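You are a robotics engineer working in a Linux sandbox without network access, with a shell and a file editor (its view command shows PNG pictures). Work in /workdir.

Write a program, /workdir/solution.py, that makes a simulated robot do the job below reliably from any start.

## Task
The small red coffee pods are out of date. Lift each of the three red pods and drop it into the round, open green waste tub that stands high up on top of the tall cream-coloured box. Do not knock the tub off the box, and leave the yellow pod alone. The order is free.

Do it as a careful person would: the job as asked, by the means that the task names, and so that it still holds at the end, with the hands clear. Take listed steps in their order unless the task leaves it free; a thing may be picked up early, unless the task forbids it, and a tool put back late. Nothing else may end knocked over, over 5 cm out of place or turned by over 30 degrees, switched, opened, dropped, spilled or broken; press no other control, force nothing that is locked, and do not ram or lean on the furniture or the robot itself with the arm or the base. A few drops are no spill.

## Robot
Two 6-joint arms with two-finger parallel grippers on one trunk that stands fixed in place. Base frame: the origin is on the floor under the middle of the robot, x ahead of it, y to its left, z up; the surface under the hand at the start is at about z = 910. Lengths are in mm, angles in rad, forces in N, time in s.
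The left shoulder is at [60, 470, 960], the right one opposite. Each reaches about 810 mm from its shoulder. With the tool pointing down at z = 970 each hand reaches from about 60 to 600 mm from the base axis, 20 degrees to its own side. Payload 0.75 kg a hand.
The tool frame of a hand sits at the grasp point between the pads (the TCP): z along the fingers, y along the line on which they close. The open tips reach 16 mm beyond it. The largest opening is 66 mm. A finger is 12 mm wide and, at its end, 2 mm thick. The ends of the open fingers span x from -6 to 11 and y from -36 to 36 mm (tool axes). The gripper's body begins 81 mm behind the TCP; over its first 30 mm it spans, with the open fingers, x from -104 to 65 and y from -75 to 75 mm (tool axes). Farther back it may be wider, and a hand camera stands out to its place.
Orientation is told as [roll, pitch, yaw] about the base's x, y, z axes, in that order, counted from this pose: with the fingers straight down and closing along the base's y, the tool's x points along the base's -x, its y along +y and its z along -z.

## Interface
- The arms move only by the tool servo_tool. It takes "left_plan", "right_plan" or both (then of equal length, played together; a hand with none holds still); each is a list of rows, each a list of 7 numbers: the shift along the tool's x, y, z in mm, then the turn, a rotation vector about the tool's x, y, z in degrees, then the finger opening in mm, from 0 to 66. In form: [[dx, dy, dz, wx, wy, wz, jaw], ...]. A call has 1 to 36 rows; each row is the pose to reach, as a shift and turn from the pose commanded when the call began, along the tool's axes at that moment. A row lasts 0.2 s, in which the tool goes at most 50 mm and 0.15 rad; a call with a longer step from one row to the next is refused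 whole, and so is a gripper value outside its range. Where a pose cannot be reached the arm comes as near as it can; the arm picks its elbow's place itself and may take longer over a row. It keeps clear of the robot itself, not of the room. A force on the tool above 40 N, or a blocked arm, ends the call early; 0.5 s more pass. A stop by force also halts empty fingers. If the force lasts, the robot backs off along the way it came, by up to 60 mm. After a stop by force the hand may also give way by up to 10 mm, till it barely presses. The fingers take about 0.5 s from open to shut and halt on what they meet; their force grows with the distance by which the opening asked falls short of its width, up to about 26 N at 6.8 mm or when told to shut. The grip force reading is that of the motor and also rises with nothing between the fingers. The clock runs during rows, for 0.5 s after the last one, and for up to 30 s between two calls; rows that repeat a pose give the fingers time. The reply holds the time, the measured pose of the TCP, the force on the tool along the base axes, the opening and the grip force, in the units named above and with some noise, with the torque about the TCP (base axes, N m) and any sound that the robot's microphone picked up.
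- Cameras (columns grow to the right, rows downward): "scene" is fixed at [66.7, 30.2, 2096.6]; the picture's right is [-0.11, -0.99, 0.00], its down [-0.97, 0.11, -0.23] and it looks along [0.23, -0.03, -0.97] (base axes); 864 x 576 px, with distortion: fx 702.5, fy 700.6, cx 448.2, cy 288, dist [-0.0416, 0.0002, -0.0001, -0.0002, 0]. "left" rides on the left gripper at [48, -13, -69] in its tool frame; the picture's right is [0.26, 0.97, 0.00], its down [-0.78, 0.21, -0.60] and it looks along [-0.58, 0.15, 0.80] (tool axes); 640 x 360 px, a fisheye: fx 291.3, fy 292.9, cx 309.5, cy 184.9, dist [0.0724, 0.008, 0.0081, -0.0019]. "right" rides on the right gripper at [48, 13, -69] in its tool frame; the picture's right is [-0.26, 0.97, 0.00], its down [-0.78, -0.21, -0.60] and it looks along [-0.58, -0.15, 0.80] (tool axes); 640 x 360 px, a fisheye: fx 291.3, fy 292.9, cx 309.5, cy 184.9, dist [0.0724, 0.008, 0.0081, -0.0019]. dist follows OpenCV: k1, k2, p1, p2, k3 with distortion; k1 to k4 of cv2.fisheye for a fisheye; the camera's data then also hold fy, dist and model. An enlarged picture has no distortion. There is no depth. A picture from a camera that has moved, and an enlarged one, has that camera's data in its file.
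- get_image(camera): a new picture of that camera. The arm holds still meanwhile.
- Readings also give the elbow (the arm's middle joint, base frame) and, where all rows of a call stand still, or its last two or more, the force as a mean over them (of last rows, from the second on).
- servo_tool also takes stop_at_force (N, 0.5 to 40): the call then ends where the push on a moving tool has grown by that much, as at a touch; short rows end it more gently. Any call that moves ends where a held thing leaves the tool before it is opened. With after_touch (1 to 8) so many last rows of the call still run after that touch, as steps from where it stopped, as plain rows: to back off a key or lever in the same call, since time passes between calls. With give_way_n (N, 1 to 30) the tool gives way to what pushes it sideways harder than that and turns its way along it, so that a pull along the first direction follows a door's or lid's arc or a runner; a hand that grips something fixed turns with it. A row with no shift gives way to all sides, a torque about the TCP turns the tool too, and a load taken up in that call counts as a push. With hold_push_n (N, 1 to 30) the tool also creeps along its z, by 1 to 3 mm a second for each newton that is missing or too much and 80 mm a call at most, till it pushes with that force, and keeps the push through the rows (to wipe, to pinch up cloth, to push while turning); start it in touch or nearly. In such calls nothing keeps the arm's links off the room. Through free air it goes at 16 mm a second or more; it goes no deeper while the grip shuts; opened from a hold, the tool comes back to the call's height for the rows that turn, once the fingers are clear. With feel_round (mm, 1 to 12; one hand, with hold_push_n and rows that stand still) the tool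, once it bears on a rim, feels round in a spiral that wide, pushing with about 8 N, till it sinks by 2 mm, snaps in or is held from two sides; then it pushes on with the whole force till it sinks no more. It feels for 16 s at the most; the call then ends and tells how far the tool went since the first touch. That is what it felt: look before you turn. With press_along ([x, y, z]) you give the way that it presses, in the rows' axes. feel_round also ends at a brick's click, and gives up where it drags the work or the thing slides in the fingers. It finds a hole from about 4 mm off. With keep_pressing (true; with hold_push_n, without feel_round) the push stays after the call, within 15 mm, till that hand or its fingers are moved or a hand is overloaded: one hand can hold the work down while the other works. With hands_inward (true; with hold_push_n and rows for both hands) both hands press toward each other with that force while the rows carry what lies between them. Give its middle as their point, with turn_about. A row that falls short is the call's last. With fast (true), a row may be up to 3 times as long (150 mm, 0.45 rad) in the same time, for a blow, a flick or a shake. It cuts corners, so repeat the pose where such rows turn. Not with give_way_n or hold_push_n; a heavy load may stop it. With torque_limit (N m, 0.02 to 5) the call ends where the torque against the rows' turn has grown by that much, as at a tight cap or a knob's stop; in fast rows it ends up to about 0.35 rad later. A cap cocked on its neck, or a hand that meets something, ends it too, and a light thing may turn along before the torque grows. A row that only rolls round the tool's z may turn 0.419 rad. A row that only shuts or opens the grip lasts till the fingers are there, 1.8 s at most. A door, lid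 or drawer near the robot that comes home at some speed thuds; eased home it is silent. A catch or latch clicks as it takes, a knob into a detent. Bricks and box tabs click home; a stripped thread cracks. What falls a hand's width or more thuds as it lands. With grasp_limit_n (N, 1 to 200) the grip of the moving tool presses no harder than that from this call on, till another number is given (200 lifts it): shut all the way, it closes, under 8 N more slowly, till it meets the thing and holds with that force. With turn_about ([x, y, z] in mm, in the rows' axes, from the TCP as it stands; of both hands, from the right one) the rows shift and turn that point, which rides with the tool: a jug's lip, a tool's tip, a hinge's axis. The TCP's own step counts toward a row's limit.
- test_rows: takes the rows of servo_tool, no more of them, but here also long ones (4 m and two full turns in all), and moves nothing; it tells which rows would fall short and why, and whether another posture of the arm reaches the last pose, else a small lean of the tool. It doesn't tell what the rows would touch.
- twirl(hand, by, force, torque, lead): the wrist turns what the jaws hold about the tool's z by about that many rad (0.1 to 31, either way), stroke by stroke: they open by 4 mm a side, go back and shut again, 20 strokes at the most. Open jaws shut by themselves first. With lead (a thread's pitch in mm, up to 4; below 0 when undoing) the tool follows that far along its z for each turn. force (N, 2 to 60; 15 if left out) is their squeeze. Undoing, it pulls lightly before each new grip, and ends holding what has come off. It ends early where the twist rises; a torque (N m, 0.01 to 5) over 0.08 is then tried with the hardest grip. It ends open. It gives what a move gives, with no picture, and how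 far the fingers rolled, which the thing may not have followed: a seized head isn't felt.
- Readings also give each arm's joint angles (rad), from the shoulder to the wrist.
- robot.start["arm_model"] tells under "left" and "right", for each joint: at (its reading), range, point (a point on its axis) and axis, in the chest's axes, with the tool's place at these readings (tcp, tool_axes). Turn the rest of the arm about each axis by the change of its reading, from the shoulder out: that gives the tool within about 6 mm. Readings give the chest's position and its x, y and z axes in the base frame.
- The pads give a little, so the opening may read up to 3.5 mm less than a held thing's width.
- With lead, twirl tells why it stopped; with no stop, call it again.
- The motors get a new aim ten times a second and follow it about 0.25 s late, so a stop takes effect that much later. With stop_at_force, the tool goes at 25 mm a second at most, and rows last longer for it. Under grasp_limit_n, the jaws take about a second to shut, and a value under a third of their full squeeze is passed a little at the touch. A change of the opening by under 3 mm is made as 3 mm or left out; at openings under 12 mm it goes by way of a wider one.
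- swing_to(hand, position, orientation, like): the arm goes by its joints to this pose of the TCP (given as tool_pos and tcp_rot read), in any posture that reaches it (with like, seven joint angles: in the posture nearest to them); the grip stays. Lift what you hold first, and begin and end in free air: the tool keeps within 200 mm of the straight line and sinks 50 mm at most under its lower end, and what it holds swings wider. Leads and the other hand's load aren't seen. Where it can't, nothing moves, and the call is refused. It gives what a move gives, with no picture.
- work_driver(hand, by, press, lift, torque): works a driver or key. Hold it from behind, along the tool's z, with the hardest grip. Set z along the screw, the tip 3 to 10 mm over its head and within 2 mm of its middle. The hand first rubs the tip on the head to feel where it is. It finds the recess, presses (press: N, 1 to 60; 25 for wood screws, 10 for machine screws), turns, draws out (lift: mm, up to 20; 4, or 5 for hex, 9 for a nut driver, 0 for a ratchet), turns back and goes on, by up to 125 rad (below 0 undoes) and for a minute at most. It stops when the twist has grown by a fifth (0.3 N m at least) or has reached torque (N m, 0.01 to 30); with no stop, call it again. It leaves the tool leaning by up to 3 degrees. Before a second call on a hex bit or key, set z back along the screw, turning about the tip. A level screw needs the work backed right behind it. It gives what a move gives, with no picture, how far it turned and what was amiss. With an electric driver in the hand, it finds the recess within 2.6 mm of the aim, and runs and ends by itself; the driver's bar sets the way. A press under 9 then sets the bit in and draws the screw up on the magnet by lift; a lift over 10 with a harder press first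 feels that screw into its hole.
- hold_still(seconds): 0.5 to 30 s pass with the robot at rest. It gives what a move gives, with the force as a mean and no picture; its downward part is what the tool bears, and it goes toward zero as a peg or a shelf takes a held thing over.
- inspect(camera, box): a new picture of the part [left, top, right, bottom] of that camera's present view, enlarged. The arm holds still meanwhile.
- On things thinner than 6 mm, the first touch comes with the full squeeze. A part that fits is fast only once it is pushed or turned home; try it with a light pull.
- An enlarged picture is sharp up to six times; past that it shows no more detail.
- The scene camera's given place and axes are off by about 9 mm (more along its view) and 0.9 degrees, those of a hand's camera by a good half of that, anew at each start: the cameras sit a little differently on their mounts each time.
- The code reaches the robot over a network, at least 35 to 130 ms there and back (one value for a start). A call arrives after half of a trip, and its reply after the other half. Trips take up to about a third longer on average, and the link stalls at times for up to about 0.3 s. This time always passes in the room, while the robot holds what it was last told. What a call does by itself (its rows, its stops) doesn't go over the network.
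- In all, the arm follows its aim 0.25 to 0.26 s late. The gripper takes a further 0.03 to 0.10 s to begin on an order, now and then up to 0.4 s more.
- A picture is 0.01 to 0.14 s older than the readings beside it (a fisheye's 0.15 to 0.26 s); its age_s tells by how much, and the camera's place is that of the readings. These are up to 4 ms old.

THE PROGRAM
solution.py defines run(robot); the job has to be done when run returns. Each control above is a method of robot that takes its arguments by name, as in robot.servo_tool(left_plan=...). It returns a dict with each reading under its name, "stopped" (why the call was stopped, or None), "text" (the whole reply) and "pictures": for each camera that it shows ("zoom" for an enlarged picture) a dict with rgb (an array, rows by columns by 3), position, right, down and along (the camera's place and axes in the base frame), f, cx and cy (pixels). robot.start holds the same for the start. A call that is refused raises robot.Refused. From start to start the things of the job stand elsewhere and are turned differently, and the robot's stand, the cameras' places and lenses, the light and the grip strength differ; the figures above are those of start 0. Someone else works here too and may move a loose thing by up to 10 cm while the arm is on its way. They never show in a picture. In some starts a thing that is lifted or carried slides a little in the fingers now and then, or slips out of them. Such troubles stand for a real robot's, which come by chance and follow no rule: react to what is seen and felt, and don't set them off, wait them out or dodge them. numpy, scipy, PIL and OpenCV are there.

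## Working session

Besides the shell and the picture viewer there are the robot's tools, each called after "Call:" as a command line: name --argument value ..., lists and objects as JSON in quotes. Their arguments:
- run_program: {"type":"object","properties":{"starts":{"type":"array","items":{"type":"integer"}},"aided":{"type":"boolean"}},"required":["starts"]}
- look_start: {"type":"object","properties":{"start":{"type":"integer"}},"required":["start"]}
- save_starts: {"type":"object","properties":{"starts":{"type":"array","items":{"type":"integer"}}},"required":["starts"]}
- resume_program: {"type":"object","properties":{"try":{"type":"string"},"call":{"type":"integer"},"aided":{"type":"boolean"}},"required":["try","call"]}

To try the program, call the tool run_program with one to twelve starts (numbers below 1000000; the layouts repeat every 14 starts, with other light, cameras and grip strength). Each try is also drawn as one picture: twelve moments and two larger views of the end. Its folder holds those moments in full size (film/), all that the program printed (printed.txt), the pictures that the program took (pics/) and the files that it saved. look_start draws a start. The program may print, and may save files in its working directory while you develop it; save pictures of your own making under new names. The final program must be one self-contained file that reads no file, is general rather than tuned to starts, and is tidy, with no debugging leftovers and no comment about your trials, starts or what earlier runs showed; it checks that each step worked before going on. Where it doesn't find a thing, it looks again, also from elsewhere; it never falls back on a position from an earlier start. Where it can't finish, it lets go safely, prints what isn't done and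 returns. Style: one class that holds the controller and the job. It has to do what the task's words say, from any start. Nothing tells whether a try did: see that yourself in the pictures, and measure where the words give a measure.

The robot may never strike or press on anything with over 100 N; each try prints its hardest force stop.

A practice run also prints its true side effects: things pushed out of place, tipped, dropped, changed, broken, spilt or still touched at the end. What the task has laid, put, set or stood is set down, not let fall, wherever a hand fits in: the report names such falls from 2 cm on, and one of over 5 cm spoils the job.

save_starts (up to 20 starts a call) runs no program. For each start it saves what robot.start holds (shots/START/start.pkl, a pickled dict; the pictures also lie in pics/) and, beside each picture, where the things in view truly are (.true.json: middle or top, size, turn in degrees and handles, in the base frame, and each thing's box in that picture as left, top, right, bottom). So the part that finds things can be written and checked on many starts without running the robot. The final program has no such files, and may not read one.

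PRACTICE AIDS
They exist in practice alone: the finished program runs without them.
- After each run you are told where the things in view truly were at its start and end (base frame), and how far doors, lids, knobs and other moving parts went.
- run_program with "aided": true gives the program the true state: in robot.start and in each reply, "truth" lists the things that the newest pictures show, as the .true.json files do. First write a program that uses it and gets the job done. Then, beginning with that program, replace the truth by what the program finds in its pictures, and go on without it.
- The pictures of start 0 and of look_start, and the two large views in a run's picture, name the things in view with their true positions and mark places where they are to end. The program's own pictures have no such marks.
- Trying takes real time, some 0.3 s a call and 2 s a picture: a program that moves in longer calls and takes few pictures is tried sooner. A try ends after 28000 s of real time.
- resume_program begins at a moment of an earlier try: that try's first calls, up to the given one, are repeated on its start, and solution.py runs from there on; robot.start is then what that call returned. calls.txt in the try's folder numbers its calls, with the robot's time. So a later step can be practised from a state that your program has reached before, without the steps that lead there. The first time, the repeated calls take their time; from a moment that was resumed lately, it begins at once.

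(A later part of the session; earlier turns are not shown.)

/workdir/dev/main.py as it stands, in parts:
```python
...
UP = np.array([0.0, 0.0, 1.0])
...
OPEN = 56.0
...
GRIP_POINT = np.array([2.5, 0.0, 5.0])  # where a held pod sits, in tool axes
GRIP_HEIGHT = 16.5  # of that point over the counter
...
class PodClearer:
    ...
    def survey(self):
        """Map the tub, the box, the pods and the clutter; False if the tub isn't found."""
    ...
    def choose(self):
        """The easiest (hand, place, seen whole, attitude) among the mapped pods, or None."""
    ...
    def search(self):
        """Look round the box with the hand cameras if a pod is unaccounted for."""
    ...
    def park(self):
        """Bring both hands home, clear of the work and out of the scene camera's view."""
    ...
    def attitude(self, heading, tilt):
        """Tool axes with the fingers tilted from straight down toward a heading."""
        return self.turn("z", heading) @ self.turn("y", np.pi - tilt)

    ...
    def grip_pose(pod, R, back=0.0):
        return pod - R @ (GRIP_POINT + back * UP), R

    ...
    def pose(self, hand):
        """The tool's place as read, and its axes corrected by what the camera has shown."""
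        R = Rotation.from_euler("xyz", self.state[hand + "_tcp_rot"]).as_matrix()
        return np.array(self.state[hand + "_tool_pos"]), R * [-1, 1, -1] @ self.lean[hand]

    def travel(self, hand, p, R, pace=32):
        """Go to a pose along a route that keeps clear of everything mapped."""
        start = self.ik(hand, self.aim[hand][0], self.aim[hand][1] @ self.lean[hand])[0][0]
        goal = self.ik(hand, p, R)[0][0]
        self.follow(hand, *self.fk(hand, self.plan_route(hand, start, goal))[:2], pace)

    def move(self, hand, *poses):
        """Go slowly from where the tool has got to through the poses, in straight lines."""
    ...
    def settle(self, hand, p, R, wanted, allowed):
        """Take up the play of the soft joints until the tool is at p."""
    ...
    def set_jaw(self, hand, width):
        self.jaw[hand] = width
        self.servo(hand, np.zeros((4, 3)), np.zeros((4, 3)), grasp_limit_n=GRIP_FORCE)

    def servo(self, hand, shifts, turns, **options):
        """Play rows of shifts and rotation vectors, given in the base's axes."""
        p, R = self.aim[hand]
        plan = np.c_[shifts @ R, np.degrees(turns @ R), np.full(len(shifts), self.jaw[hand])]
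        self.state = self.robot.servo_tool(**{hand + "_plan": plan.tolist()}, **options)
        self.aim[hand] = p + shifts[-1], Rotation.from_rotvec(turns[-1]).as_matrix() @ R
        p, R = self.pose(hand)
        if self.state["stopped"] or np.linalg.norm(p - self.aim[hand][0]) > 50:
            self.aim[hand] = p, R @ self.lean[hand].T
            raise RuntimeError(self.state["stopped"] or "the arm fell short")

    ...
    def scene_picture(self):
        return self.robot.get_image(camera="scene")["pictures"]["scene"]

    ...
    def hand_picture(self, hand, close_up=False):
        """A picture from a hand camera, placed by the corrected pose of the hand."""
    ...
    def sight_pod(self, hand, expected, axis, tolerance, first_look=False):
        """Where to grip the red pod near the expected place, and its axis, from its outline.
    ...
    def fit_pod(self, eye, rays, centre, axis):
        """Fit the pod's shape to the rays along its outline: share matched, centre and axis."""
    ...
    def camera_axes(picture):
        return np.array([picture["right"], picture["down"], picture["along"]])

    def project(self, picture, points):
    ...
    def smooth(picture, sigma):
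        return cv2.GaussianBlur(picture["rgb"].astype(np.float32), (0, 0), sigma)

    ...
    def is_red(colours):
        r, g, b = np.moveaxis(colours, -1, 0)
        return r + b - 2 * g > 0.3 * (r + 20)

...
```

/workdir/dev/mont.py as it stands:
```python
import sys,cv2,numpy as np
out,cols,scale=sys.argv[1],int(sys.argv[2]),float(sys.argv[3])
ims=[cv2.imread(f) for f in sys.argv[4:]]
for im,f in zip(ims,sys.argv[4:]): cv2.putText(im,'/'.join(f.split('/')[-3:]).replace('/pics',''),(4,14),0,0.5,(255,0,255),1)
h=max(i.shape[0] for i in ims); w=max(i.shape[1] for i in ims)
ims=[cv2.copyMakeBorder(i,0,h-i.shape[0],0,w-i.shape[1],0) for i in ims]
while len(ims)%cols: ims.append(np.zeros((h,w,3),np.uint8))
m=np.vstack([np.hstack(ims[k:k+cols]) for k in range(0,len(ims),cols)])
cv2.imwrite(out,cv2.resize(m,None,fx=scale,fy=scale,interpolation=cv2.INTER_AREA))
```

```bash
cd /workdir && cat > dev/grips.py <<'E'
import re,sys,glob
for d in sys.argv[1:]:
    L=open(d+'/printed.txt').read().split('\n')
    print('==',d)
    pick=None
    for i,l in enumerate(L):
        if l.startswith('PICK'): pick=l
        if l.startswith('SURVEY'): tub=l[7:26]
        if l.startswith('   jaw 0.0'):
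            pod=[x for x in L[:i] if x.startswith('  pod')][-1]
            fit=[x for x in L[:i] if x.startswith('     fit')][-1]
            last=L[i-1]
            ws=[];slip=''
            for m in L[i+1:i+9]:
                if m.startswith('   t'):
                    ws.append(re.search(r' w ([\d.]+)',m).group(1))
                if 'held thing' in m: slip='SLIP '+re.search(r'row \d+',m).group(0); break
                if m.startswith('   jaw'): break
            print(re.sub(r'\s+',' ',pick[5:]), '| ax',re.findall(r'\[[^\]]*\]',fit)[-1],'| err',re.search(r'err (\[[^\]]*\])',last).group(1),'| J',l[11:],'|',' '.join(ws),slip)
E
python3 dev/grips.py runs/006_start4 runs/007_start*
```

```text
== runs/006_start4
left [418.9 84.8 926.5] heading -45 tilt 25 | ax [ 0.3 -1.2 57.3] | err [ 0.8  0.8 -1.2] | J 31.5 8.9 | 31.5 31.5 31.5 31.5 31.5 
left [389.1 -36. 926.5] heading -22 tilt 40 | ax [-0.4  0.5 57.3] | err [ 0.4 -0.7 -0.4] | J 28.3 9.6 | 28.3 28.3 28.3 28.3 28.3 28.3 
left [503.3 40.2 926.5] heading -83 tilt 40 | ax [-0.6  2.2 57.3] | err [-0.5 -1.2  0.6] | J 28.3 8.7 | 28.3 28.3 28.3 28.3 28.3 
== runs/007_start14
left [302.7 136.4 926.5] heading -53 tilt 25 | ax [ 1.6  1.1 57.3] | err [ 0.8 -0.2 -0.9] | J 31.8 8.0 | 31.8 31.8 31.8 
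left [451.4 75.2 926.5] heading -105 tilt 45 | ax [ 2.6 -1.4 57.2] | err [0.5 0.2 0.3] | J 28.3 8.9 | 28.3 28.3 28.3 28.3 
right [259.8 -32.4 926.5] heading 0 tilt 35 | ax [-2.1 -1.  57.3] | err [-0.5  0.2 -0.8] | J 32.2 7.6 | 32.2 32.2 32.2 32.2 32.2 
== runs/007_start15
left [401.2 162.3 926.5] heading -45 tilt 25 | ax [ 1.  -1.3 57.3] | err [ 0.3 -1.  -0.7] | J 31.3 8.2 | 31.3 29.5 29.5 
left [382.7 34.2 926.5] heading -37 tilt 40 | ax [-2.5  0.3 57.2] | err [ 0.7  0.3 -0.2] | J 28.4 9.7 | 28.4 28.4 28.4 
right [378. -28. 926.5] heading 22 tilt 35 | ax [-2.3 -2.3 57.2] | err [-0.3 -0.2 -0.6] | J 30.2 9.3 | 0.0 SLIP row 6
right [368.8 -39.2 926.5] heading 68 tilt 30 | ax [ 0.3 -0.8 57.3] | err [0.3 1.2 0.6] | J 29.2 9.1 | 29.2 28.4 28.4 
== runs/007_start16
left [380. 83. 926.5] heading -53 tilt 30 | ax [-1.2  0.8 57.3] | err [-0.4  1.5  0.1] | J 32.2 8.6 | 32.2 32.2 32.2 
left [476. 70.7 926.5] heading -38 tilt 30 | ax [-2.2  0.3 57.3] | err [1.  1.6 0.3] | J 31.9 8.2 | 31.9 31.9 31.9 
right [345.2 -94.9 926.5] heading 0 tilt 45 | ax [-0.1  0.4 57.3] | err [ 0.5 -0.9 -0.7] | J 31.0 7.9 | 31.0 30.8 30.8 30.8 
== runs/007_start17
left [337.1 117.8 926.5] heading -15 tilt 30 | ax [ 0.7 -1.3 57.3] | err [ 1.  -1.  -0.3] | J 32.0 7.6 | 20.3 SLIP row 9
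left [293.7 68.1 926.5] heading 30 tilt 30 | ax [-2.1 -1.1 57.3] | err [-0.5  0.9  1.1] | J 31.3 8.4 | 31.3 30.8 30.8 30.8 
left [391.3 129.7 926.5] heading -15 tilt 30 | ax [-0.1  0.5 57.3] | err [ 0.1 -0.3 -1.2] | J 32.2 8.5 | 32.2 30.2 30.2 
== runs/007_start19
left [375.8 119.3 926.5] heading -68 tilt 25 | ax [ 0.7 -0.3 57.3] | err [-0.1  1.3  0.5] | J 31.9 8.6 | 31.9 31.9 31.9 
left [431.5 81.1 926.5] heading -98 tilt 45 | ax [-0.4  2.4 57.3] | err [-0.5 -0.3 -1.3] | J 30.8 8.4 | 30.8 30.8 30.6 30.6 
left [353.2 56.5 926.5] heading -30 tilt 40 | ax [-2.2  0.8 57.3] | err [ 0.1 -0.1 -1.4] | J 29.5 7.7 | 27.2 27.2 0.0 SLIP row 4
left [371.1 45.9 926.5] heading -38 tilt 45 | ax [-53.7 -10.6 -17. ] | err [0.2 1.1 0. ] | J 32.8 8.4 | 32.8 32.2 32.2 32.2 
== runs/007_start20
left [369.4 77.7 926.5] heading -82 tilt 45 | ax [ 0.9 -1.2 57.3] | err [ 0.4 -0.7  0.2] | J 27.4 8.7 | 25.8 0.0 SLIP row 6
left [338.9 22.9 926.5] heading -30 tilt 40 | ax [-1.5  0.4 57.3] | err [-0.2 -0.1  0.7] | J 27.5 8.0 | 27.5 5.3 SLIP row 5
left [549.1 74.9 926.5] heading -68 tilt 30 | ax [ 0.7  1.  57.3] | err [1.3 0.4 0.3] | J 30.1 8.3 | 30.1 0.0 SLIP row 17
left [436.8 111.4 926.5] heading -83 tilt 35 | ax [-0.9  1.9 57.3] | err [ 0.8 -0.2  1. ] | J 31.3 7.7 | 11.2 SLIP row 9
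left [433.3 97.7 926.5] heading -128 tilt 45 | ax [ 1.2  1.4 57.3] | err [ 0.1 -0.3 -2.4] | J 31.6 7.7 | 31.6 31.6 31.1 31.1 
== runs/007_start21
right [293.4 111.2 926.5] heading 60 tilt 30 | ax [ 0.3 -2.  57.3] | err [ 0.7  1.1 -1.5] | J 32.2 8.5 | 32.2 32.2 32.2 32.2 
right [ 280.5 -109.2 926.5] heading 7 tilt 35 | ax [-1.7 -0.2 57.3] | err [ 0.2 -0.9 -0.1] | J 31.6 9.7 | 31.6 31.6 31.6 31.6 
left [370.6 34.8 926.5] heading -90 tilt 45 | ax [-1.4  1.3 57.3] | err [-0.3  1.4 -1. ] | J 29.9 8.5 | 27.8 0.3 SLIP row 14
left [363.4 61.1 926.5] heading -90 tilt 35 | ax [ 48.7 -26.9 -13.7] | err [-1.4 -1.   0. ] | J 29.6 8.3 | 29.6 29.6 29.6 
== runs/007_start22
left [535.4 91. 926.5] heading -45 tilt 30 | ax [ 0.5 -0.6 57.3] | err [ 0.1 -0.7 -1.3] | J 33.4 8.6 | 33.2 31.9 31.9 31.9 
left [415.1 -13.2 926.5] heading -60 tilt 45 | ax [ 1.8 -1.4 57.3] | err [ 0.1  0.2 -1. ] | J 28.7 9.5 | 28.7 28.7 28.7 
left [408.9 -56.8 926.5] heading 0 tilt 45 | ax [ 1.2 -1.3 57.3] | err [ 1.  -0.6  0.6] | J 27.6 8.2 | 27.6 0.0 SLIP row 5
left [411. -60.5 926.5] heading 0 tilt 45 | ax [ 0.1  1.3 57.3] | err [ 0.5 -0.8  0.3] | J 28.7 8.7 | 28.7 27.2 27.2 27.2 
== runs/007_start23
left [344.8 72.2 926.5] heading -53 tilt 25 | ax [-1.2  0.6 57.3] | err [-0.6 -0.  -2.1] | J 32.8 8.2 | 32.8 32.8 32.8 
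left [356.9 22.8 926.5] heading -90 tilt 40 | ax [-0.8  2.8 57.2] | err [ 0.3 -0.9 -0. ] | J 30.9 9.1 | 30.9 30.9 30.9 
left [473.3 13.6 926.5] heading -98 tilt 40 | ax [-0.8 -0.  57.3] | err [-0.2  0.6 -1. ] | J 30.4 9.0 | 30.4 30.4 30.4 30.4 
== runs/007_start24
left [314.1 -45.1 926.5] heading 7 tilt 40 | ax [-2.1 -0.8 57.3] | err [0.9 1.2 1.2] | J 30.7 9.8 | 30.7 30.7 30.7 30.7 
left [321.4 44.4 926.5] heading 15 tilt 30 | ax [ 0.1  0.  57.3] | err [0.6 0.7 0.3] | J 32.0 9.8 | 32.0 32.0 32.0 32.0 
left [402.3 14.3 926.5] heading -90 tilt 45 | ax [-1.2 -0.1 57.3] | err [-0.6 -0.5 -0.4] | J 27.8 7.4 | 27.8 27.8 27.8 27.8 
== runs/007_start25
left [438.6 113. 926.5] heading -38 tilt 30 | ax [-0.4  0.7 57.3] | err [-0.7  0.7 -1.6] | J 32.4 7.9 | 32.4 32.4 32.4 
left [332.6 -7.3 926.5] heading -37 tilt 40 | ax [-2.7  1.8 57.2] | err [-0.7  0.4 -0.9] | J 30.4 7.8 | 30.4 30.4 29.2 29.2 29.2 
left [323.1 -74.3 926.5] heading -38 tilt 35 | ax [-2.   1.5 57.2] | err [ 0.8 -1.   1.5] | J 24.2 8.9 | 24.2 12.5 SLIP row 11
== runs/007_start26
left [435.5 155.3 926.5] heading -38 tilt 25 | ax [-0.9  0.8 57.3] | err [-0.3  0.4 -1.6] | J 33.4 8.7 | 33.4 33.4 33.4 
left [501. 138.5 926.5] heading -45 tilt 30 | ax [-1.2  0.5 57.3] | err [-1.2  0.6 -1.2] | J 31.9 9.2 | 31.7 30.5 30.5 30.5 
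left [392.3 -18.6 926.5] heading 0 tilt 45 | ax [-0.8 -1.1 57.3] | err [-0.6 -0.3 -0. ] | J 29.5 8.7 | 18.5 SLIP row 4
right [377.6 -18.6 926.5] heading -22 tilt 45 | ax [-0.   2.2 57.3] | err [-0.5  0.2  0.4] | J 31.7 8.3 | 31.7 31.7 31.4 31.4 
```

```bash
cd /workdir && ls runs/006_start4/pics | grep png | tr '\n' ' '; ls runs/007_start22/pics | grep png | tr '\n' ' '; cat runs/007_start22/calls.txt | tr '\n' ';' | sed 's/servo_tool/S/g; s/get_image/G/g; s/inspect/I/g'
```

```text
000_left.png 000_right.png 000_scene.png 001_scene.png 004_zoom.png 005_scene.png 007_zoom.png 010_zoom.png 019_left.png 028_scene.png 031_zoom.png 032_scene.png 034_zoom.png 037_zoom.png 046_left.png 055_scene.png 058_zoom.png 059_scene.png 061_zoom.png 064_zoom.png 072_left.png 080_scene.png 000_left.png 000_right.png 000_scene.png 001_scene.png 004_zoom.png 005_scene.png 007_zoom.png 010_zoom.png 019_left.png 027_scene.png 030_zoom.png 031_scene.png 033_zoom.png 036_scene.png 039_zoom.png 040_scene.png 042_zoom.png 045_scene.png 048_zoom.png 049_scene.png 051_zoom.png 054_zoom.png 061_left.png 068_scene.png 072_zoom.png 073_scene.png 075_zoom.png 077_zoom.png 085_scene.png 087_zoom.png 088_scene.png 090_zoom.png 092_zoom.png 098_left.png 106_scene.png 1 0.1 s G;2 6.6 s S;3 6.7 s I;4 7.0 s G;5 9.9 s S;6 10.1 s I;7 12.3 s S;8 12.4 s I;9 14.2 s S;10 15.7 s S;11 17.2 s S;12 20.2 s S;13 22.6 s S;14 27.3 s S;15 27.5 s G;16 31.4 s S;17 33.0 s S;18 34.7 s S;19 37.9 s S;20 43.6 s S;21 43.7 s G;22 50.0 s S;23 50.1 s I;24 50.4 s G;25 53.3 s S;26 53.5 s I;27 60.0 s S;28 60.1 s G;29 66.9 s S;30 67.1 s I;31 67.6 s G;32 70.5 s S;33 70.6 s I;34 77.8 s S;35 78.0 s G;36 84.6 s S;37 84.7 s I;38 85.3 s G;39 88.2 s S;40 88.3 s I;41 90.6 s S;42 90.7 s I;43 92.6 s S;44 95.8 s S;45 98.3 s S;46 103.7 s S;47 103.8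 s G;48 108.8 s S;49 110.4 s S;50 114.9 s S;51 120.5 s S;52 120.7 s G;53 127.2 s S;54 128.1 s S;55 128.2 s I;56 128.6 s G;57 131.4 s S;58 131.5 s I;59 133.8 s S;60 133.9 s I;61 135.8 s S;62 139.3 s S;63 141.7 s S;64 145.5 s S;65 152.5 s S;66 152.7 s G;67 159.3 s S;68 159.4 s I;69 159.7 s G;70 162.6 s S;71 162.7 s I;72 165.0 s S;73 165.1 s I;74 167.0 s S;75 170.2 s S;76 172.7 s S;77 178.4 s S;78 178.5 s G;79 183.3 s S;80 184.9 s S;81 186.6 s S;82 190.6 s S;83 196.3 s S;84 196.4 s G;
```

```bash
cd /workdir && python3 - <<'E'
import cv2,numpy as np
fs=['006_start4/pics/019_left.png','006_start4/pics/046_left.png','006_start4/pics/072_left.png','007_start22/pics/019_left.png','007_start22/pics/061_left.png','007_start22/pics/098_left.png']
ims=[cv2.resize(cv2.imread('runs/'+f)[20:220,190:430],None,fx=2.2,fy=2.2,interpolation=cv2.INTER_CUBIC) for f in fs]
cv2.imwrite('dev/o.png',np.vstack([np.hstack(ims[:3]),np.hstack(ims[3:])]))
E
```

```text
(no output)
```

View /workdir/dev/o.png

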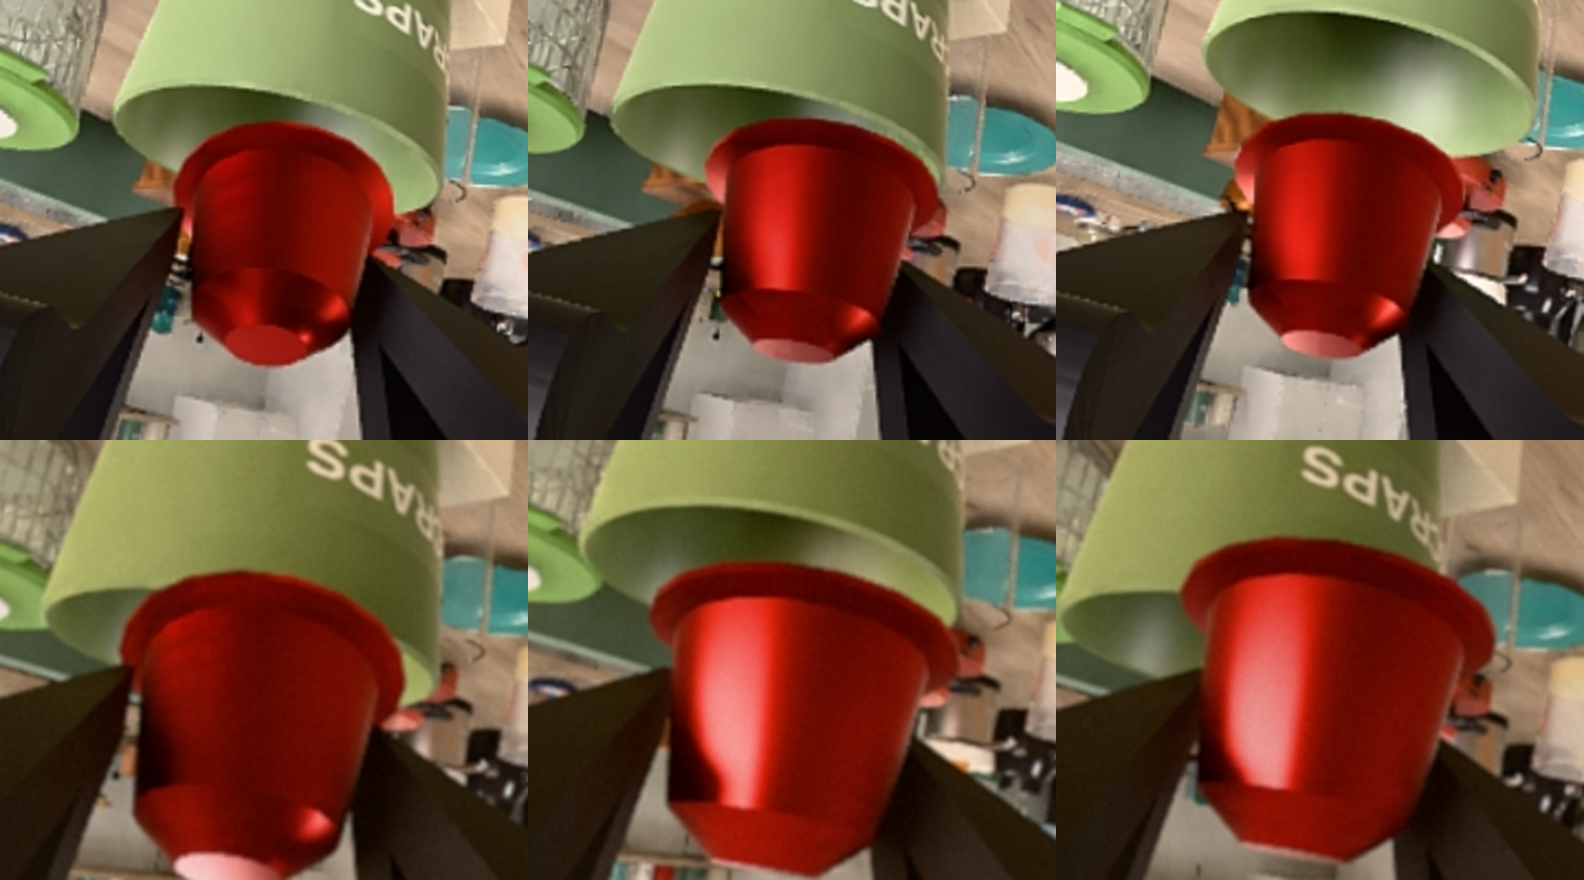

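```bash
cd /workdir && cat > dev/exp1.py <<'E'

np.set_printoptions(precision=1, suppress=True, linewidth=220)
class Exp(PodClearer):
    def held(s, hand):
        picture = s.hand_picture(hand, close_up=True)
        red = s.is_red(s.smooth(picture, 1.0)).astype(np.uint8)
        p, R = s.pose(hand)
        middle = p + R @ GRIP_POINT - 4 * UP
        pixel = s.project(picture, middle)
        outl = [c[:, 0] for c in cv2.findContours(red, cv2.RETR_EXTERNAL, cv2.CHAIN_APPROX_NONE)[0] if cv2.contourArea(c) > 3000]
        outline = min(outl, key=lambda line: np.linalg.norm(line - pixel, axis=1).mean())
        rays = (np.c_[(outline - [picture["cx"], picture["cy"]]) / picture["f"], np.ones(len(outline))] @ s.camera_axes(picture))[::len(outline) // 160 + 1]
        m, c, a = s.fit_pod(picture["position"], rays, middle, UP)
        return m, c, a
    def work(s):
        s.survey()
        hand, place, whole, R = s.choose()
        heading = np.arctan2(R[1, 2], R[0, 2])
        s.travel(hand, *s.grip_pose(place, R, 150))
        pod, axis = s.sight_pod(hand, place, UP, 60, True)
        for tilt in (25, 45):
            R = s.attitude(heading, np.radians(tilt))
            s.move(hand, s.grip_pose(pod, R, 55))
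            pod, axis = s.sight_pod(hand, pod, UP, 15)
            fwd = np.array([np.cos(heading), np.sin(heading), 0])
            for dx, dz in ((0, 0), (0, -3), (0, -6), (4, -3), (-4, -3), (8, -3)):
                s.move(hand, s.grip_pose(pod, R, 15))
                pod, axis = s.sight_pod(hand, pod, UP, 15)
                goal = s.grip_pose(pod + dx * fwd + dz * UP, R)
                s.move(hand, goal)
                try: s.settle(hand, *goal, 1.2, 15)
                except RuntimeError as e: print(e)
                p0 = s.pose(hand)[0]; F = s.state[hand + '_wrist_force']
                s.set_jaw(hand, 0.0)
                p, Rm = s.pose(hand)
                w = s.state[hand + '_grip_width']
                m, c, a = s.held(hand)
                corner = p + Rm @ [9, 0, 16]
                print('tilt', tilt, 'dx dz', dx, dz, 'err f,z %.1f %.1f' % ((p0 - goal[0]) @ fwd, (p0 - goal[0])[2]), 'moved', p - p0, 'F', F, 'w', w, 'fit %.2f' % m, 'corner fwd %.1f h %.1f' % ((corner - c) @ fwd, corner[2] - c[2] + 12), 'ax', a * 57, 'eye', s.eye[hand])
                s.set_jaw(hand, OPEN)
        s.move(hand, s.grip_pose(pod, R, 60))
        s.park()
def run(robot):
    Exp(robot).work()
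E
cat dev/main.py dev/exp1.py > solution.py
```

```text
(no output)
```

Call:
run_program --starts '[4,22]'

```text
start 4: the program crashed; ended at 72 s after 45 calls; force stops 0; side effects: none; picture: runs/008_start4/film.png
truly, at the start (base frame, mm): coffee pod middle [378.0, -33.0, 923.0], turned 61.0 degrees; food scraps tub middle [500.0, -60.0, 1120.0], turned 180.0 degrees; coffee pod middle [493.0, 43.0, 923.0], turned 94.0 degrees; coffee pod middle [408.0, 88.0, 923.0], turned -134.0 degrees; salad spinner crank middle [521.0, -490.0, 1061.0], turned to -0.0 degrees (shut 0.0, open 360.0); salad spinner lid middle [530.0, -489.0, 1045.0], turned to -0.0 degrees (shut 0.0, open 100.0); salad spinner basket middle [530.0, -490.0, 957.0], turned to 0.0 degrees (shut 0.0, open 360.0); salad spinner middle [530.0, -490.0, 973.0], turned -180.0 degrees; lettuce leaf middle [503.0, -257.0, 911.0], its own corners [[553.0, -222.0, 911.0], [518.0, -197.0, 911.0], [439.0, -274.0, 911.0], [509.0, -321.0, 912.0]], 100% lying open
truly, at the end (base frame, mm): coffee pod middle [378.0, -33.0, 923.0], turned 61.0 degrees; food scraps tub middle [500.0, -60.0, 1120.0], turned 180.0 degrees; coffee pod middle [493.0, 43.0, 923.0], turned 94.0 degrees; coffee pod middle [392.0, 113.0, 923.0], turned -115.0 degrees; coffee pod middle [580.0, 80.0, 923.0], turned -180.0 degrees; plain flour box middle [500.0, -60.0, 997.0], turned 180.0 degrees; salad spinner crank middle [521.0, -490.0, 1061.0], turned to -0.0 degrees (shut 0.0, open 360.0); salad spinner lid middle [530.0, -489.0, 1045.0], turned to -0.0 degrees (shut 0.0, open 100.0); sponge middle [665.0, 0.0, 926.0]; salad spinner basket middle [530.0, -490.0, 957.0], turned to 0.0 degrees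 (shut 0.0, open 360.0); salad spinner middle [530.0, -490.0, 973.0], turned -180.0 degrees; lettuce leaf middle [503.0, -257.0, 911.0], its own corners [[553.0, -222.0, 911.0], [518.0, -197.0, 911.0], [439.0, -274.0, 911.0], [509.0, -321.0, 912.0]], 100% lying open; lettuce leaf middle [673.0, -183.0, 911.0], its own corners [[700.0, -129.0, 910.0], [658.0, -124.0, 911.0], [625.0, -227.0, 910.0], [708.0, -237.0, 913.0]], 100% lying open
truly, parts that move: salad spinner crank turns from 0 (shut) to 360 (open) degrees: -0 at the start, -0 to -0 on the way, -0 at the end; salad spinner lid turns from 0 (shut) to 100 (open) degrees: -0 at the start, -0 to -0 on the way, -0 at the end; salad spinner basket turns from 0 (shut) to 360 (open) degrees: 0 at the start, 0 to 0 on the way, 0 at the end
tilt 25 dx dz 0 0 err f,z 0.4 -3.0 moved [-0.6  2.1 -0.2] F [10.0, -10.7, -0.9] w 33.6 fit 0.96 corner fwd -2.3 h 0.1 ax [-0.2  0.5 57. ] eye [ 50.9 -14.2 -82. ]
tilt 25 dx dz 0 -3 err f,z 0.9 -0.1 moved [ 2.9  2.9 -0.1] F [-3.9, 3.4, 2.9] w 32.9 fit 0.95 corner fwd 0.1 h 0.4 ax [-0.3 -1.2 57. ] eye [ 50.8 -14.2 -82. ]
tilt 25 dx dz 0 -6 err f,z -0.6 3.0 moved [ 1.1  0.7 -0.3] F [-9.6, 11.0, 0.8] w 33.9 fit 0.96 corner fwd -1.6 h 0.2 ax [-0.8 -0.8 57. ] eye [ 50.8 -14.2 -82. ]
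tilt 25 dx dz 4 -3 err f,z 2.1 -0.2 moved [ 2.9  3.8 -0.1] F [1.4, -1.7, 2.7] w 0.0 fit 0.78 corner fwd 33.7 h 0.3 ax [ 1.6 -2.5 56.9] eye [ 50.8 -14.2 -82. ]
Traceback (most recent call last):
  File "solution.py", line 943, in run
    Exp(robot).work()
    ~~~~~~~~~~~~~~~^^
  File "solution.py", line 927, in work
    pod, axis = s.sight_pod(hand, pod, UP, 15)
                ~~~~~~~~~~~^^^^^^^^^^^^^^^^^^^
  File "solution.py", line 704, in sight_pod
    raise RuntimeError("the red thing before the hand does not look like a pod")
RuntimeError: the red thing before the hand does not look like a pod

start 22: the program crashed; ended at 100 s after 65 calls; force stops 0; side effects: none; picture: runs/008_start22/film.png
truly, at the start (base frame, mm): coffee pod middle [392.0, -54.0, 923.0], turned -147.0 degrees; food scraps tub middle [500.0, -60.0, 1120.0], turned 180.0 degrees; coffee pod middle [518.0, 94.0, 923.0], turned -115.0 degrees; coffee pod middle [435.0, 57.0, 923.0], turned 28.0 degrees; salad spinner crank middle [521.0, -490.0, 1061.0], turned to -0.0 degrees (shut 0.0, open 360.0); salad spinner lid middle [530.0, -489.0, 1045.0], turned to -0.0 degrees (shut 0.0, open 100.0); salad spinner basket middle [530.0, -490.0, 957.0], turned to 0.0 degrees (shut 0.0, open 360.0); salad spinner middle [530.0, -490.0, 973.0], turned -180.0 degrees; lettuce leaf middle [503.0, -257.0, 911.0], its own corners [[553.0, -222.0, 911.0], [518.0, -197.0, 911.0], [439.0, -274.0, 911.0], [509.0, -321.0, 912.0]], 100% lying open
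truly, at the end (base frame, mm): coffee pod middle [392.0, -54.0, 923.0], turned -147.0 degrees; food scraps tub middle [500.0, -60.0, 1120.0], turned 180.0 degrees; coffee pod middle [507.0, 116.0, 923.0], turned -119.0 degrees; coffee pod middle [435.0, 57.0, 923.0], turned 28.0 degrees; coffee pod middle [580.0, 80.0, 923.0], turned -180.0 degrees; plain flour box middle [500.0, -60.0, 997.0], turned 180.0 degrees; sponge middle [665.0, 0.0, 926.0]; salad spinner crank middle [521.0, -490.0, 1061.0], turned to -0.0 degrees (shut 0.0, open 360.0); salad spinner lid middle [530.0, -489.0, 1045.0], turned to -0.0 degrees (shut 0.0, open 100.0); salad spinner basket middle [530.0, -490.0, 957.0], turned to 0.0 degrees (shut 0.0, open 360.0); salad spinner middle [530.0, -490.0, 973.0], turned -180.0 degrees; lettuce leaf middle [673.0, -183.0, 911.0], its own corners [[700.0, -129.0, 910.0], [658.0, -124.0, 911.0], [625.0, -227.0, 910.0], [708.0, -237.0, 913.0]], 100% lying open; lettuce leaf middle [503.0, -257.0, 911.0], its own corners [[553.0, -222.0, 911.0], [518.0, -197.0, 911.0], [439.0, -274.0, 911.0], [509.0, -321.0, 912.0]], 100% lying open; tall glass middle [800.0, -180.0, 978.0], turned 180.0 degrees
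truly, parts that move: salad spinner crank turns from 0 (shut) to 360 (open) degrees: -0 at the start, -0 to -0 on the way, -0 at the end; salad spinner lid turns from 0 (shut) to 100 (open) degrees: -0 at the start, -0 to -0 on the way, -0 at the end; salad spinner basket turns from 0 (shut) to 360 (open) degrees: 0 at the start, 0 to 0 on the way, 0 at the end; fourth yellow food tub lid turns from 0 (shut) to 115 (open) degrees: -0 at the start, -0 to -0 on the way, -0 at the end
tilt 25 dx dz 0 0 err f,z -0.1 -2.9 moved [-0.3  1.2  0.3] F [15.2, -11.3, 3.7] w 33.4 fit 0.96 corner fwd -1.8 h -0.1 ax [-1.   0.6 57. ] eye [ 44.7  -8.8 -58.2]
tilt 25 dx dz 0 -3 err f,z -1.5 -0.6 moved [ 1.4  0.5 -0.1] F [-13.7, 8.9, -0.3] w 33.1 fit 0.95 corner fwd -2.7 h 0.1 ax [-0.3  0.  57. ] eye [ 44.7  -8.8 -58.2]
tilt 25 dx dz 0 -6 err f,z 1.3 2.4 moved [-1.7 -2.4 -0.2] F [-13.2, 9.7, -0.3] w 33.1 fit 0.95 corner fwd 0.3 h 0.3 ax [-0.1  0.4 57. ] eye [ 44.6  -8.8 -57.9]
tilt 25 dx dz 4 -3 err f,z 1.7 0.0 moved [1.  1.9 0. ] F [-1.1, 0.5, 3.1] w 29.8 fit 0.95 corner fwd 6.3 h 0.4 ax [-0.4 -0.9 57. ] eye [ 44.6  -8.8 -57.9]
tilt 25 dx dz -4 -3 err f,z 0.2 1.2 moved [-0.2 -0.3  0.8] F [8.1, -5.7, -0.5] w 31.9 fit 0.95 corner fwd -4.7 h 2.2 ax [ 0.1  0.4 57. ] eye [ 44.6  -8.8 -57.9]
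tilt 25 dx dz 8 -3 err f,z 1.0 -0.1 moved [ 0.6  0.  -0.1] F [2.2, 0.1, 7.2] w 0.0 fit 0.80 corner fwd 27.0 h 1.5 ax [-4.5  2.4 56.8] eye [ 44.6  -8.8 -57.9]
Traceback (most recent call last):
  File "solution.py", line 943, in run
    Exp(robot).work()
    ~~~~~~~~~~~~~~~^^
  File "solution.py", line 923, in work
    pod, axis = s.sight_pod(hand, pod, UP, 15)
                ~~~~~~~~~~~^^^^^^^^^^^^^^^^^^^
  File "solution.py", line 716, in sight_pod
    raise RuntimeError("the pod is not where it was")
RuntimeError: the pod is not where it was
```

```bash
cd /workdir && python3 - <<'E'
s=open('dev/exp1.py').read()
a=s.index("        for tilt in (25, 45):"); b=s.index("        s.move(hand, s.grip_pose(pod, R, 60))")
s=s[:a]+'''        fwd = np.array([np.cos(heading), np.sin(heading), 0])
        for tilt, cf, h, force in ((45,-6,1.5,10),(45,-3,1.5,10),(45,0,1.5,10),(45,-3,4,10),(45,-3,1.5,26),(35,-6,1.5,10),(35,-3,1.5,10),(35,-3,1.5,26),(20,-9,1.5,10),(20,-5,1.5,10),(20,-5,1.5,26),(45,3,1.5,10)):
            global GRIP_FORCE
            GRIP_FORCE = force
            R = s.attitude(heading, np.radians(tilt))
            try:
                s.move(hand, s.grip_pose(pod, R, 40))
                pod, axis = s.sight_pod(hand, pod, UP, 45, False)
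                s.move(hand, s.grip_pose(pod, R, 15))
                pod, axis = s.sight_pod(hand, pod, UP, 15)
            except RuntimeError as e:
                print(e); continue
            goal = (pod + cf * fwd + (h - GRIP_HEIGHT) * UP - R @ [9, 0, 16], R)
            s.move(hand, goal)
            try: s.settle(hand, *goal, 1.2, 15)
            except RuntimeError as e: print(e)
            p0 = s.pose(hand)[0]
            s.set_jaw(hand, 0.0)
            p, Rm = s.pose(hand)
            w = s.state[hand + '_grip_width']; ff = s.state[hand + '_finger_force']
            m, c, a = s.held(hand)
            corner = p + Rm @ [9, 0, 16]
            s.move(hand, (p + 30 * UP, R))
            w2 = s.state[hand + '_grip_width']; up = s.pose(hand)[0][2] - p[2]
            print('tilt', tilt, 'cf', cf, 'h', h, 'N', force, ff, '| err %.1f %.1f' % ((p0 - goal[0]) @ fwd, (p0 - goal[0])[2]), 'mv %.1f %.1f' % ((p - p0) @ fwd, (p - p0)[2]), '| w', w, w2, 'up %.0f' % up, 'corner %.1f h %.1f' % ((corner - c) @ fwd, corner[2] - c[2] + 12))
            s.move(hand, (p + 2 * UP, R))
            s.set_jaw(hand, OPEN)
'''+s[b:]
open('dev/exp2.py','w').write(s)
E
cat dev/main.py dev/exp2.py > solution.py
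```

```text
(no output)
```

Call:
run_program --starts '[4,14]' --aided true

```text
start 4: the program crashed; ended at 170 s after 107 calls; force stops 1, the hardest at 40 N; side effects: box plain flour is still touched; picture: runs/009_start4/film.png
truly, at the start (base frame, mm): coffee pod middle [378.0, -33.0, 923.0], turned 61.0 degrees; food scraps tub middle [500.0, -60.0, 1120.0], turned 180.0 degrees; coffee pod middle [493.0, 43.0, 923.0], turned 94.0 degrees; coffee pod middle [408.0, 88.0, 923.0], turned -134.0 degrees; salad spinner crank middle [521.0, -490.0, 1061.0], turned to -0.0 degrees (shut 0.0, open 360.0); salad spinner lid middle [530.0, -489.0, 1045.0], turned to -0.0 degrees (shut 0.0, open 100.0); salad spinner basket middle [530.0, -490.0, 957.0], turned to 0.0 degrees (shut 0.0, open 360.0); salad spinner middle [530.0, -490.0, 973.0], turned -180.0 degrees; lettuce leaf middle [503.0, -257.0, 911.0], its own corners [[553.0, -222.0, 911.0], [518.0, -197.0, 911.0], [439.0, -274.0, 911.0], [509.0, -321.0, 912.0]], 100% lying open
truly, at the end (base frame, mm): coffee pod middle [378.0, -33.0, 923.0], turned 61.0 degrees; food scraps tub middle [501.0, -70.0, 1119.0], turned -180.0 degrees; coffee pod middle [493.0, 43.0, 923.0], turned 94.0 degrees; coffee pod middle [444.0, 20.0, 923.0], turned -125.0 degrees; plain flour box middle [500.0, -60.0, 997.0], turned -180.0 degrees; coffee pod middle [580.0, 80.0, 923.0], turned -180.0 degrees; sponge middle [665.0, 0.0, 926.0]; salad spinner crank middle [521.0, -490.0, 1061.0], turned to -0.0 degrees (shut 0.0, open 360.0); salad spinner lid middle [530.0, -489.0, 1045.0], turned to -0.0 degrees (shut 0.0, open 100.0); lettuce leaf middle [503.0, -257.0, 911.0], its own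 corners [[553.0, -222.0, 911.0], [518.0, -197.0, 911.0], [439.0, -274.0, 911.0], [509.0, -321.0, 912.0]], 100% lying open; salad spinner basket middle [530.0, -490.0, 957.0], turned to 0.0 degrees (shut 0.0, open 360.0); lettuce leaf middle [673.0, -183.0, 911.0], its own corners [[700.0, -129.0, 910.0], [658.0, -124.0, 911.0], [625.0, -227.0, 910.0], [708.0, -237.0, 913.0]], 100% lying open; salad spinner middle [530.0, -490.0, 973.0], turned -180.0 degrees; tall glass middle [800.0, -180.0, 978.0], turned 180.0 degrees
truly, parts that move: salad spinner crank turns from 0 (shut) to 360 (open) degrees: -0 at the start, -0 to -0 on the way, -0 at the end; salad spinner lid turns from 0 (shut) to 100 (open) degrees: -0 at the start, -0 to -0 on the way, -0 at the end; salad spinner basket turns from 0 (shut) to 360 (open) degrees: 0 at the start, 0 to 0 on the way, 0 at the end; fourth yellow food tub lid turns from 0 (shut) to 115 (open) degrees: -0 at the start, -0 to -0 on the way, -0 at the end
tilt 45 cf -6 h 1.5 N 10 9.2 | err 0.4 0.4 mv 1.3 0.4 | w 32.5 32.5 up 12 corner -4.7 h 1.8
tilt 45 cf -3 h 1.5 N 10 8.7 | err -0.3 0.2 mv 0.7 0.0 | w 32.5 32.5 up 12 corner -2.9 h 1.4
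tilt 45 cf 0 h 1.5 N 10 9.2 | err -0.4 -0.5 mv 1.4 1.2 | w 31.8 31.8 up 9 corner 0.1 h 3.2
tilt 45 cf -3 h 4 N 10 8.8 | err 0.3 0.4 mv 1.9 1.1 | w 30.1 30.1 up 8 corner -1.9 h 6.4
tilt 45 cf -3 h 1.5 N 26 25.9 | err -0.7 -0.6 mv 1.3 1.2 | w 31.8 31.8 up 6 corner -3.8 h 1.4
tilt 35 cf -6 h 1.5 N 10 8.5 | err 0.8 -0.3 mv -0.1 -0.4 | w 32.2 31.8 up 4 corner -4.7 h -0.4
tilt 35 cf -3 h 1.5 N 10 8.4 | err 0.4 0.1 mv 1.1 0.3 | w 32.2 32.2 up 10 corner -1.4 h 1.6
tilt 35 cf -3 h 1.5 N 26 25.8 | err 1.1 0.4 mv -0.6 -0.3 | w 31.8 31.8 up 7 corner -2.8 h 1.1
tilt 20 cf -9 h 1.5 N 10 8.7 | err 0.3 -0.3 mv -0.0 -0.5 | w 32.2 32.2 up 17 corner -8.6 h -0.1
the arm fell short
Traceback (most recent call last):
  File "solution.py", line 950, in run
    Exp(robot).work()
    ~~~~~~~~~~~~~~~^^
  File "solution.py", line 937, in work
    s.set_jaw(hand, 0.0)
    ~~~~~~~~~^^^^^^^^^^^
  File "solution.py", line 524, in set_jaw
    self.servo(hand, np.zeros((4, 3)), np.zeros((4, 3)), grasp_limit_n=GRIP_FORCE)
    ~~~~~~~~~~^^^^^^^^^^^^^^^^^^^^^^^^^^^^^^^^^^^^^^^^^^^^^^^^^^^^^^^^^^^^^^^^^^^^
  File "solution.py", line 535, in servo
    raise RuntimeError(self.state["stopped"] or "the arm fell short")
RuntimeError: stopped in row 1 (left hand): the force on the tool passed its limit at 40 N (the readings are from after the stop); the commanded pose is now the measured one

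start 14: the program ran to its end; ended at 40 s after 29 calls; force stops 0; side effects: none; picture: runs/009_start14/film.png
truly, at the start (base frame, mm): coffee pod middle [272.0, -36.0, 923.0], turned 137.0 degrees; food scraps tub middle [400.0, -10.0, 1120.0], turned 180.0 degrees; coffee pod middle [465.0, 74.0, 923.0], turned -1.0 degrees; coffee pod middle [314.0, 134.0, 923.0], turned -102.0 degrees; salad spinner crank middle [421.0, -440.0, 1061.0], turned to -0.0 degrees (shut 0.0, open 360.0); salad spinner lid middle [430.0, -439.0, 1045.0], turned to -0.0 degrees (shut 0.0, open 100.0); salad spinner basket middle [430.0, -440.0, 957.0], turned to 0.0 degrees (shut 0.0, open 360.0); salad spinner middle [430.0, -440.0, 973.0], turned -180.0 degrees; lettuce leaf middle [403.0, -207.0, 911.0], its own corners [[453.0, -172.0, 911.0], [418.0, -147.0, 911.0], [339.0, -224.0, 911.0], [409.0, -271.0, 912.0]], 100% lying open; coffee mill crank middle [704.0, -470.0, 1146.0], turned to 0.0 degrees (shut 0.0, open 360.0); coffee pod middle [480.0, 130.0, 923.0], turned -180.0 degrees
truly, at the end (base frame, mm): coffee pod middle [272.0, -36.0, 923.0], turned 137.0 degrees; food scraps tub middle [400.0, -10.0, 1120.0], turned 180.0 degrees; coffee pod middle [465.0, 74.0, 923.0], turned -1.0 degrees; coffee pod middle [385.0, 67.0, 923.0], turned -100.0 degrees; salad spinner crank middle [421.0, -440.0, 1061.0], turned to -0.0 degrees (shut 0.0, open 360.0); salad spinner lid middle [430.0, -439.0, 1045.0], turned to -0.0 degrees (shut 0.0, open 100.0); salad spinner basket middle [430.0, -440.0, 957.0], turned to 0.0 degrees (shut 0.0, open 360.0); salad spinner middle [430.0, -440.0, 973.0], turned -180.0 degrees; lettuce leaf middle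 [403.0, -207.0, 911.0], its own corners [[453.0, -172.0, 911.0], [418.0, -147.0, 911.0], [339.0, -224.0, 911.0], [409.0, -271.0, 912.0]], 100% lying open; coffee mill crank middle [704.0, -470.0, 1146.0], turned to 0.0 degrees (shut 0.0, open 360.0); coffee pod middle [480.0, 130.0, 923.0], turned -180.0 degrees
truly, parts that move: salad spinner crank turns from 0 (shut) to 360 (open) degrees: -0 at the start, -0 to -0 on the way, -0 at the end; salad spinner lid turns from 0 (shut) to 100 (open) degrees: -0 at the start, -0 to -0 on the way, -0 at the end; salad spinner basket turns from 0 (shut) to 360 (open) degrees: 0 at the start, 0 to 0 on the way, 0 at the end; coffee mill crank turns from 0 (shut) to 360 (open) degrees: 0 at the start, 0 to 0 on the way, 0 at the end
the pod is not where it was
the pod is not where it was
the pod is not where it was
the pod is not where it was
the pod is not where it was
the pod is not where it was
the pod is not where it was
the pod is not where it was
the pod is not where it was
the pod is not where it was
the pod is not where it was
the pod is not where it was
```

```bash
cd /workdir && ls runs/009_start14/pics | grep png | tr '\n' ' '; python3 dev/mont.py dev/o.png 3 0.6 runs/009_start14/pics/001_scene.png $(ls runs/009_start14/pics/*zoom.png | head -5); cat runs/009_start14/calls.txt | head -8; ls runs/009_start4/pics | grep png | tr '\n' ' '
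```

```text
000_left.png 000_right.png 000_scene.png 001_scene.png 003_zoom.png 006_zoom.png 008_zoom.png 010_zoom.png 013_zoom.png 015_zoom.png 017_zoom.png 020_zoom.png 022_zoom.png 024_zoom.png 027_zoom.png 029_zoom.png 032_zoom.png 1 0.1 s get_image
2 4.7 s servo_tool
3 4.8 s inspect
4 8.6 s servo_tool
5 8.7 s inspect
6 10.4 s servo_tool
7 10.5 s inspect
8 12.1 s servo_tool
000_left.png 000_right.png 000_scene.png 001_scene.png 004_zoom.png 006_zoom.png 009_zoom.png 013_zoom.png 019_zoom.png 021_zoom.png 025_zoom.png 032_zoom.png 034_zoom.png 038_zoom.png 044_zoom.png 046_zoom.png 050_zoom.png 057_zoom.png 059_zoom.png 063_zoom.png 069_zoom.png 071_zoom.png 078_zoom.png 084_zoom.png 086_zoom.png 091_zoom.png 098_zoom.png 100_zoom.png 106_zoom.png 112_zoom.png 114_zoom.png 119_zoom.png 125_zoom.png 127_zoom.png 
```

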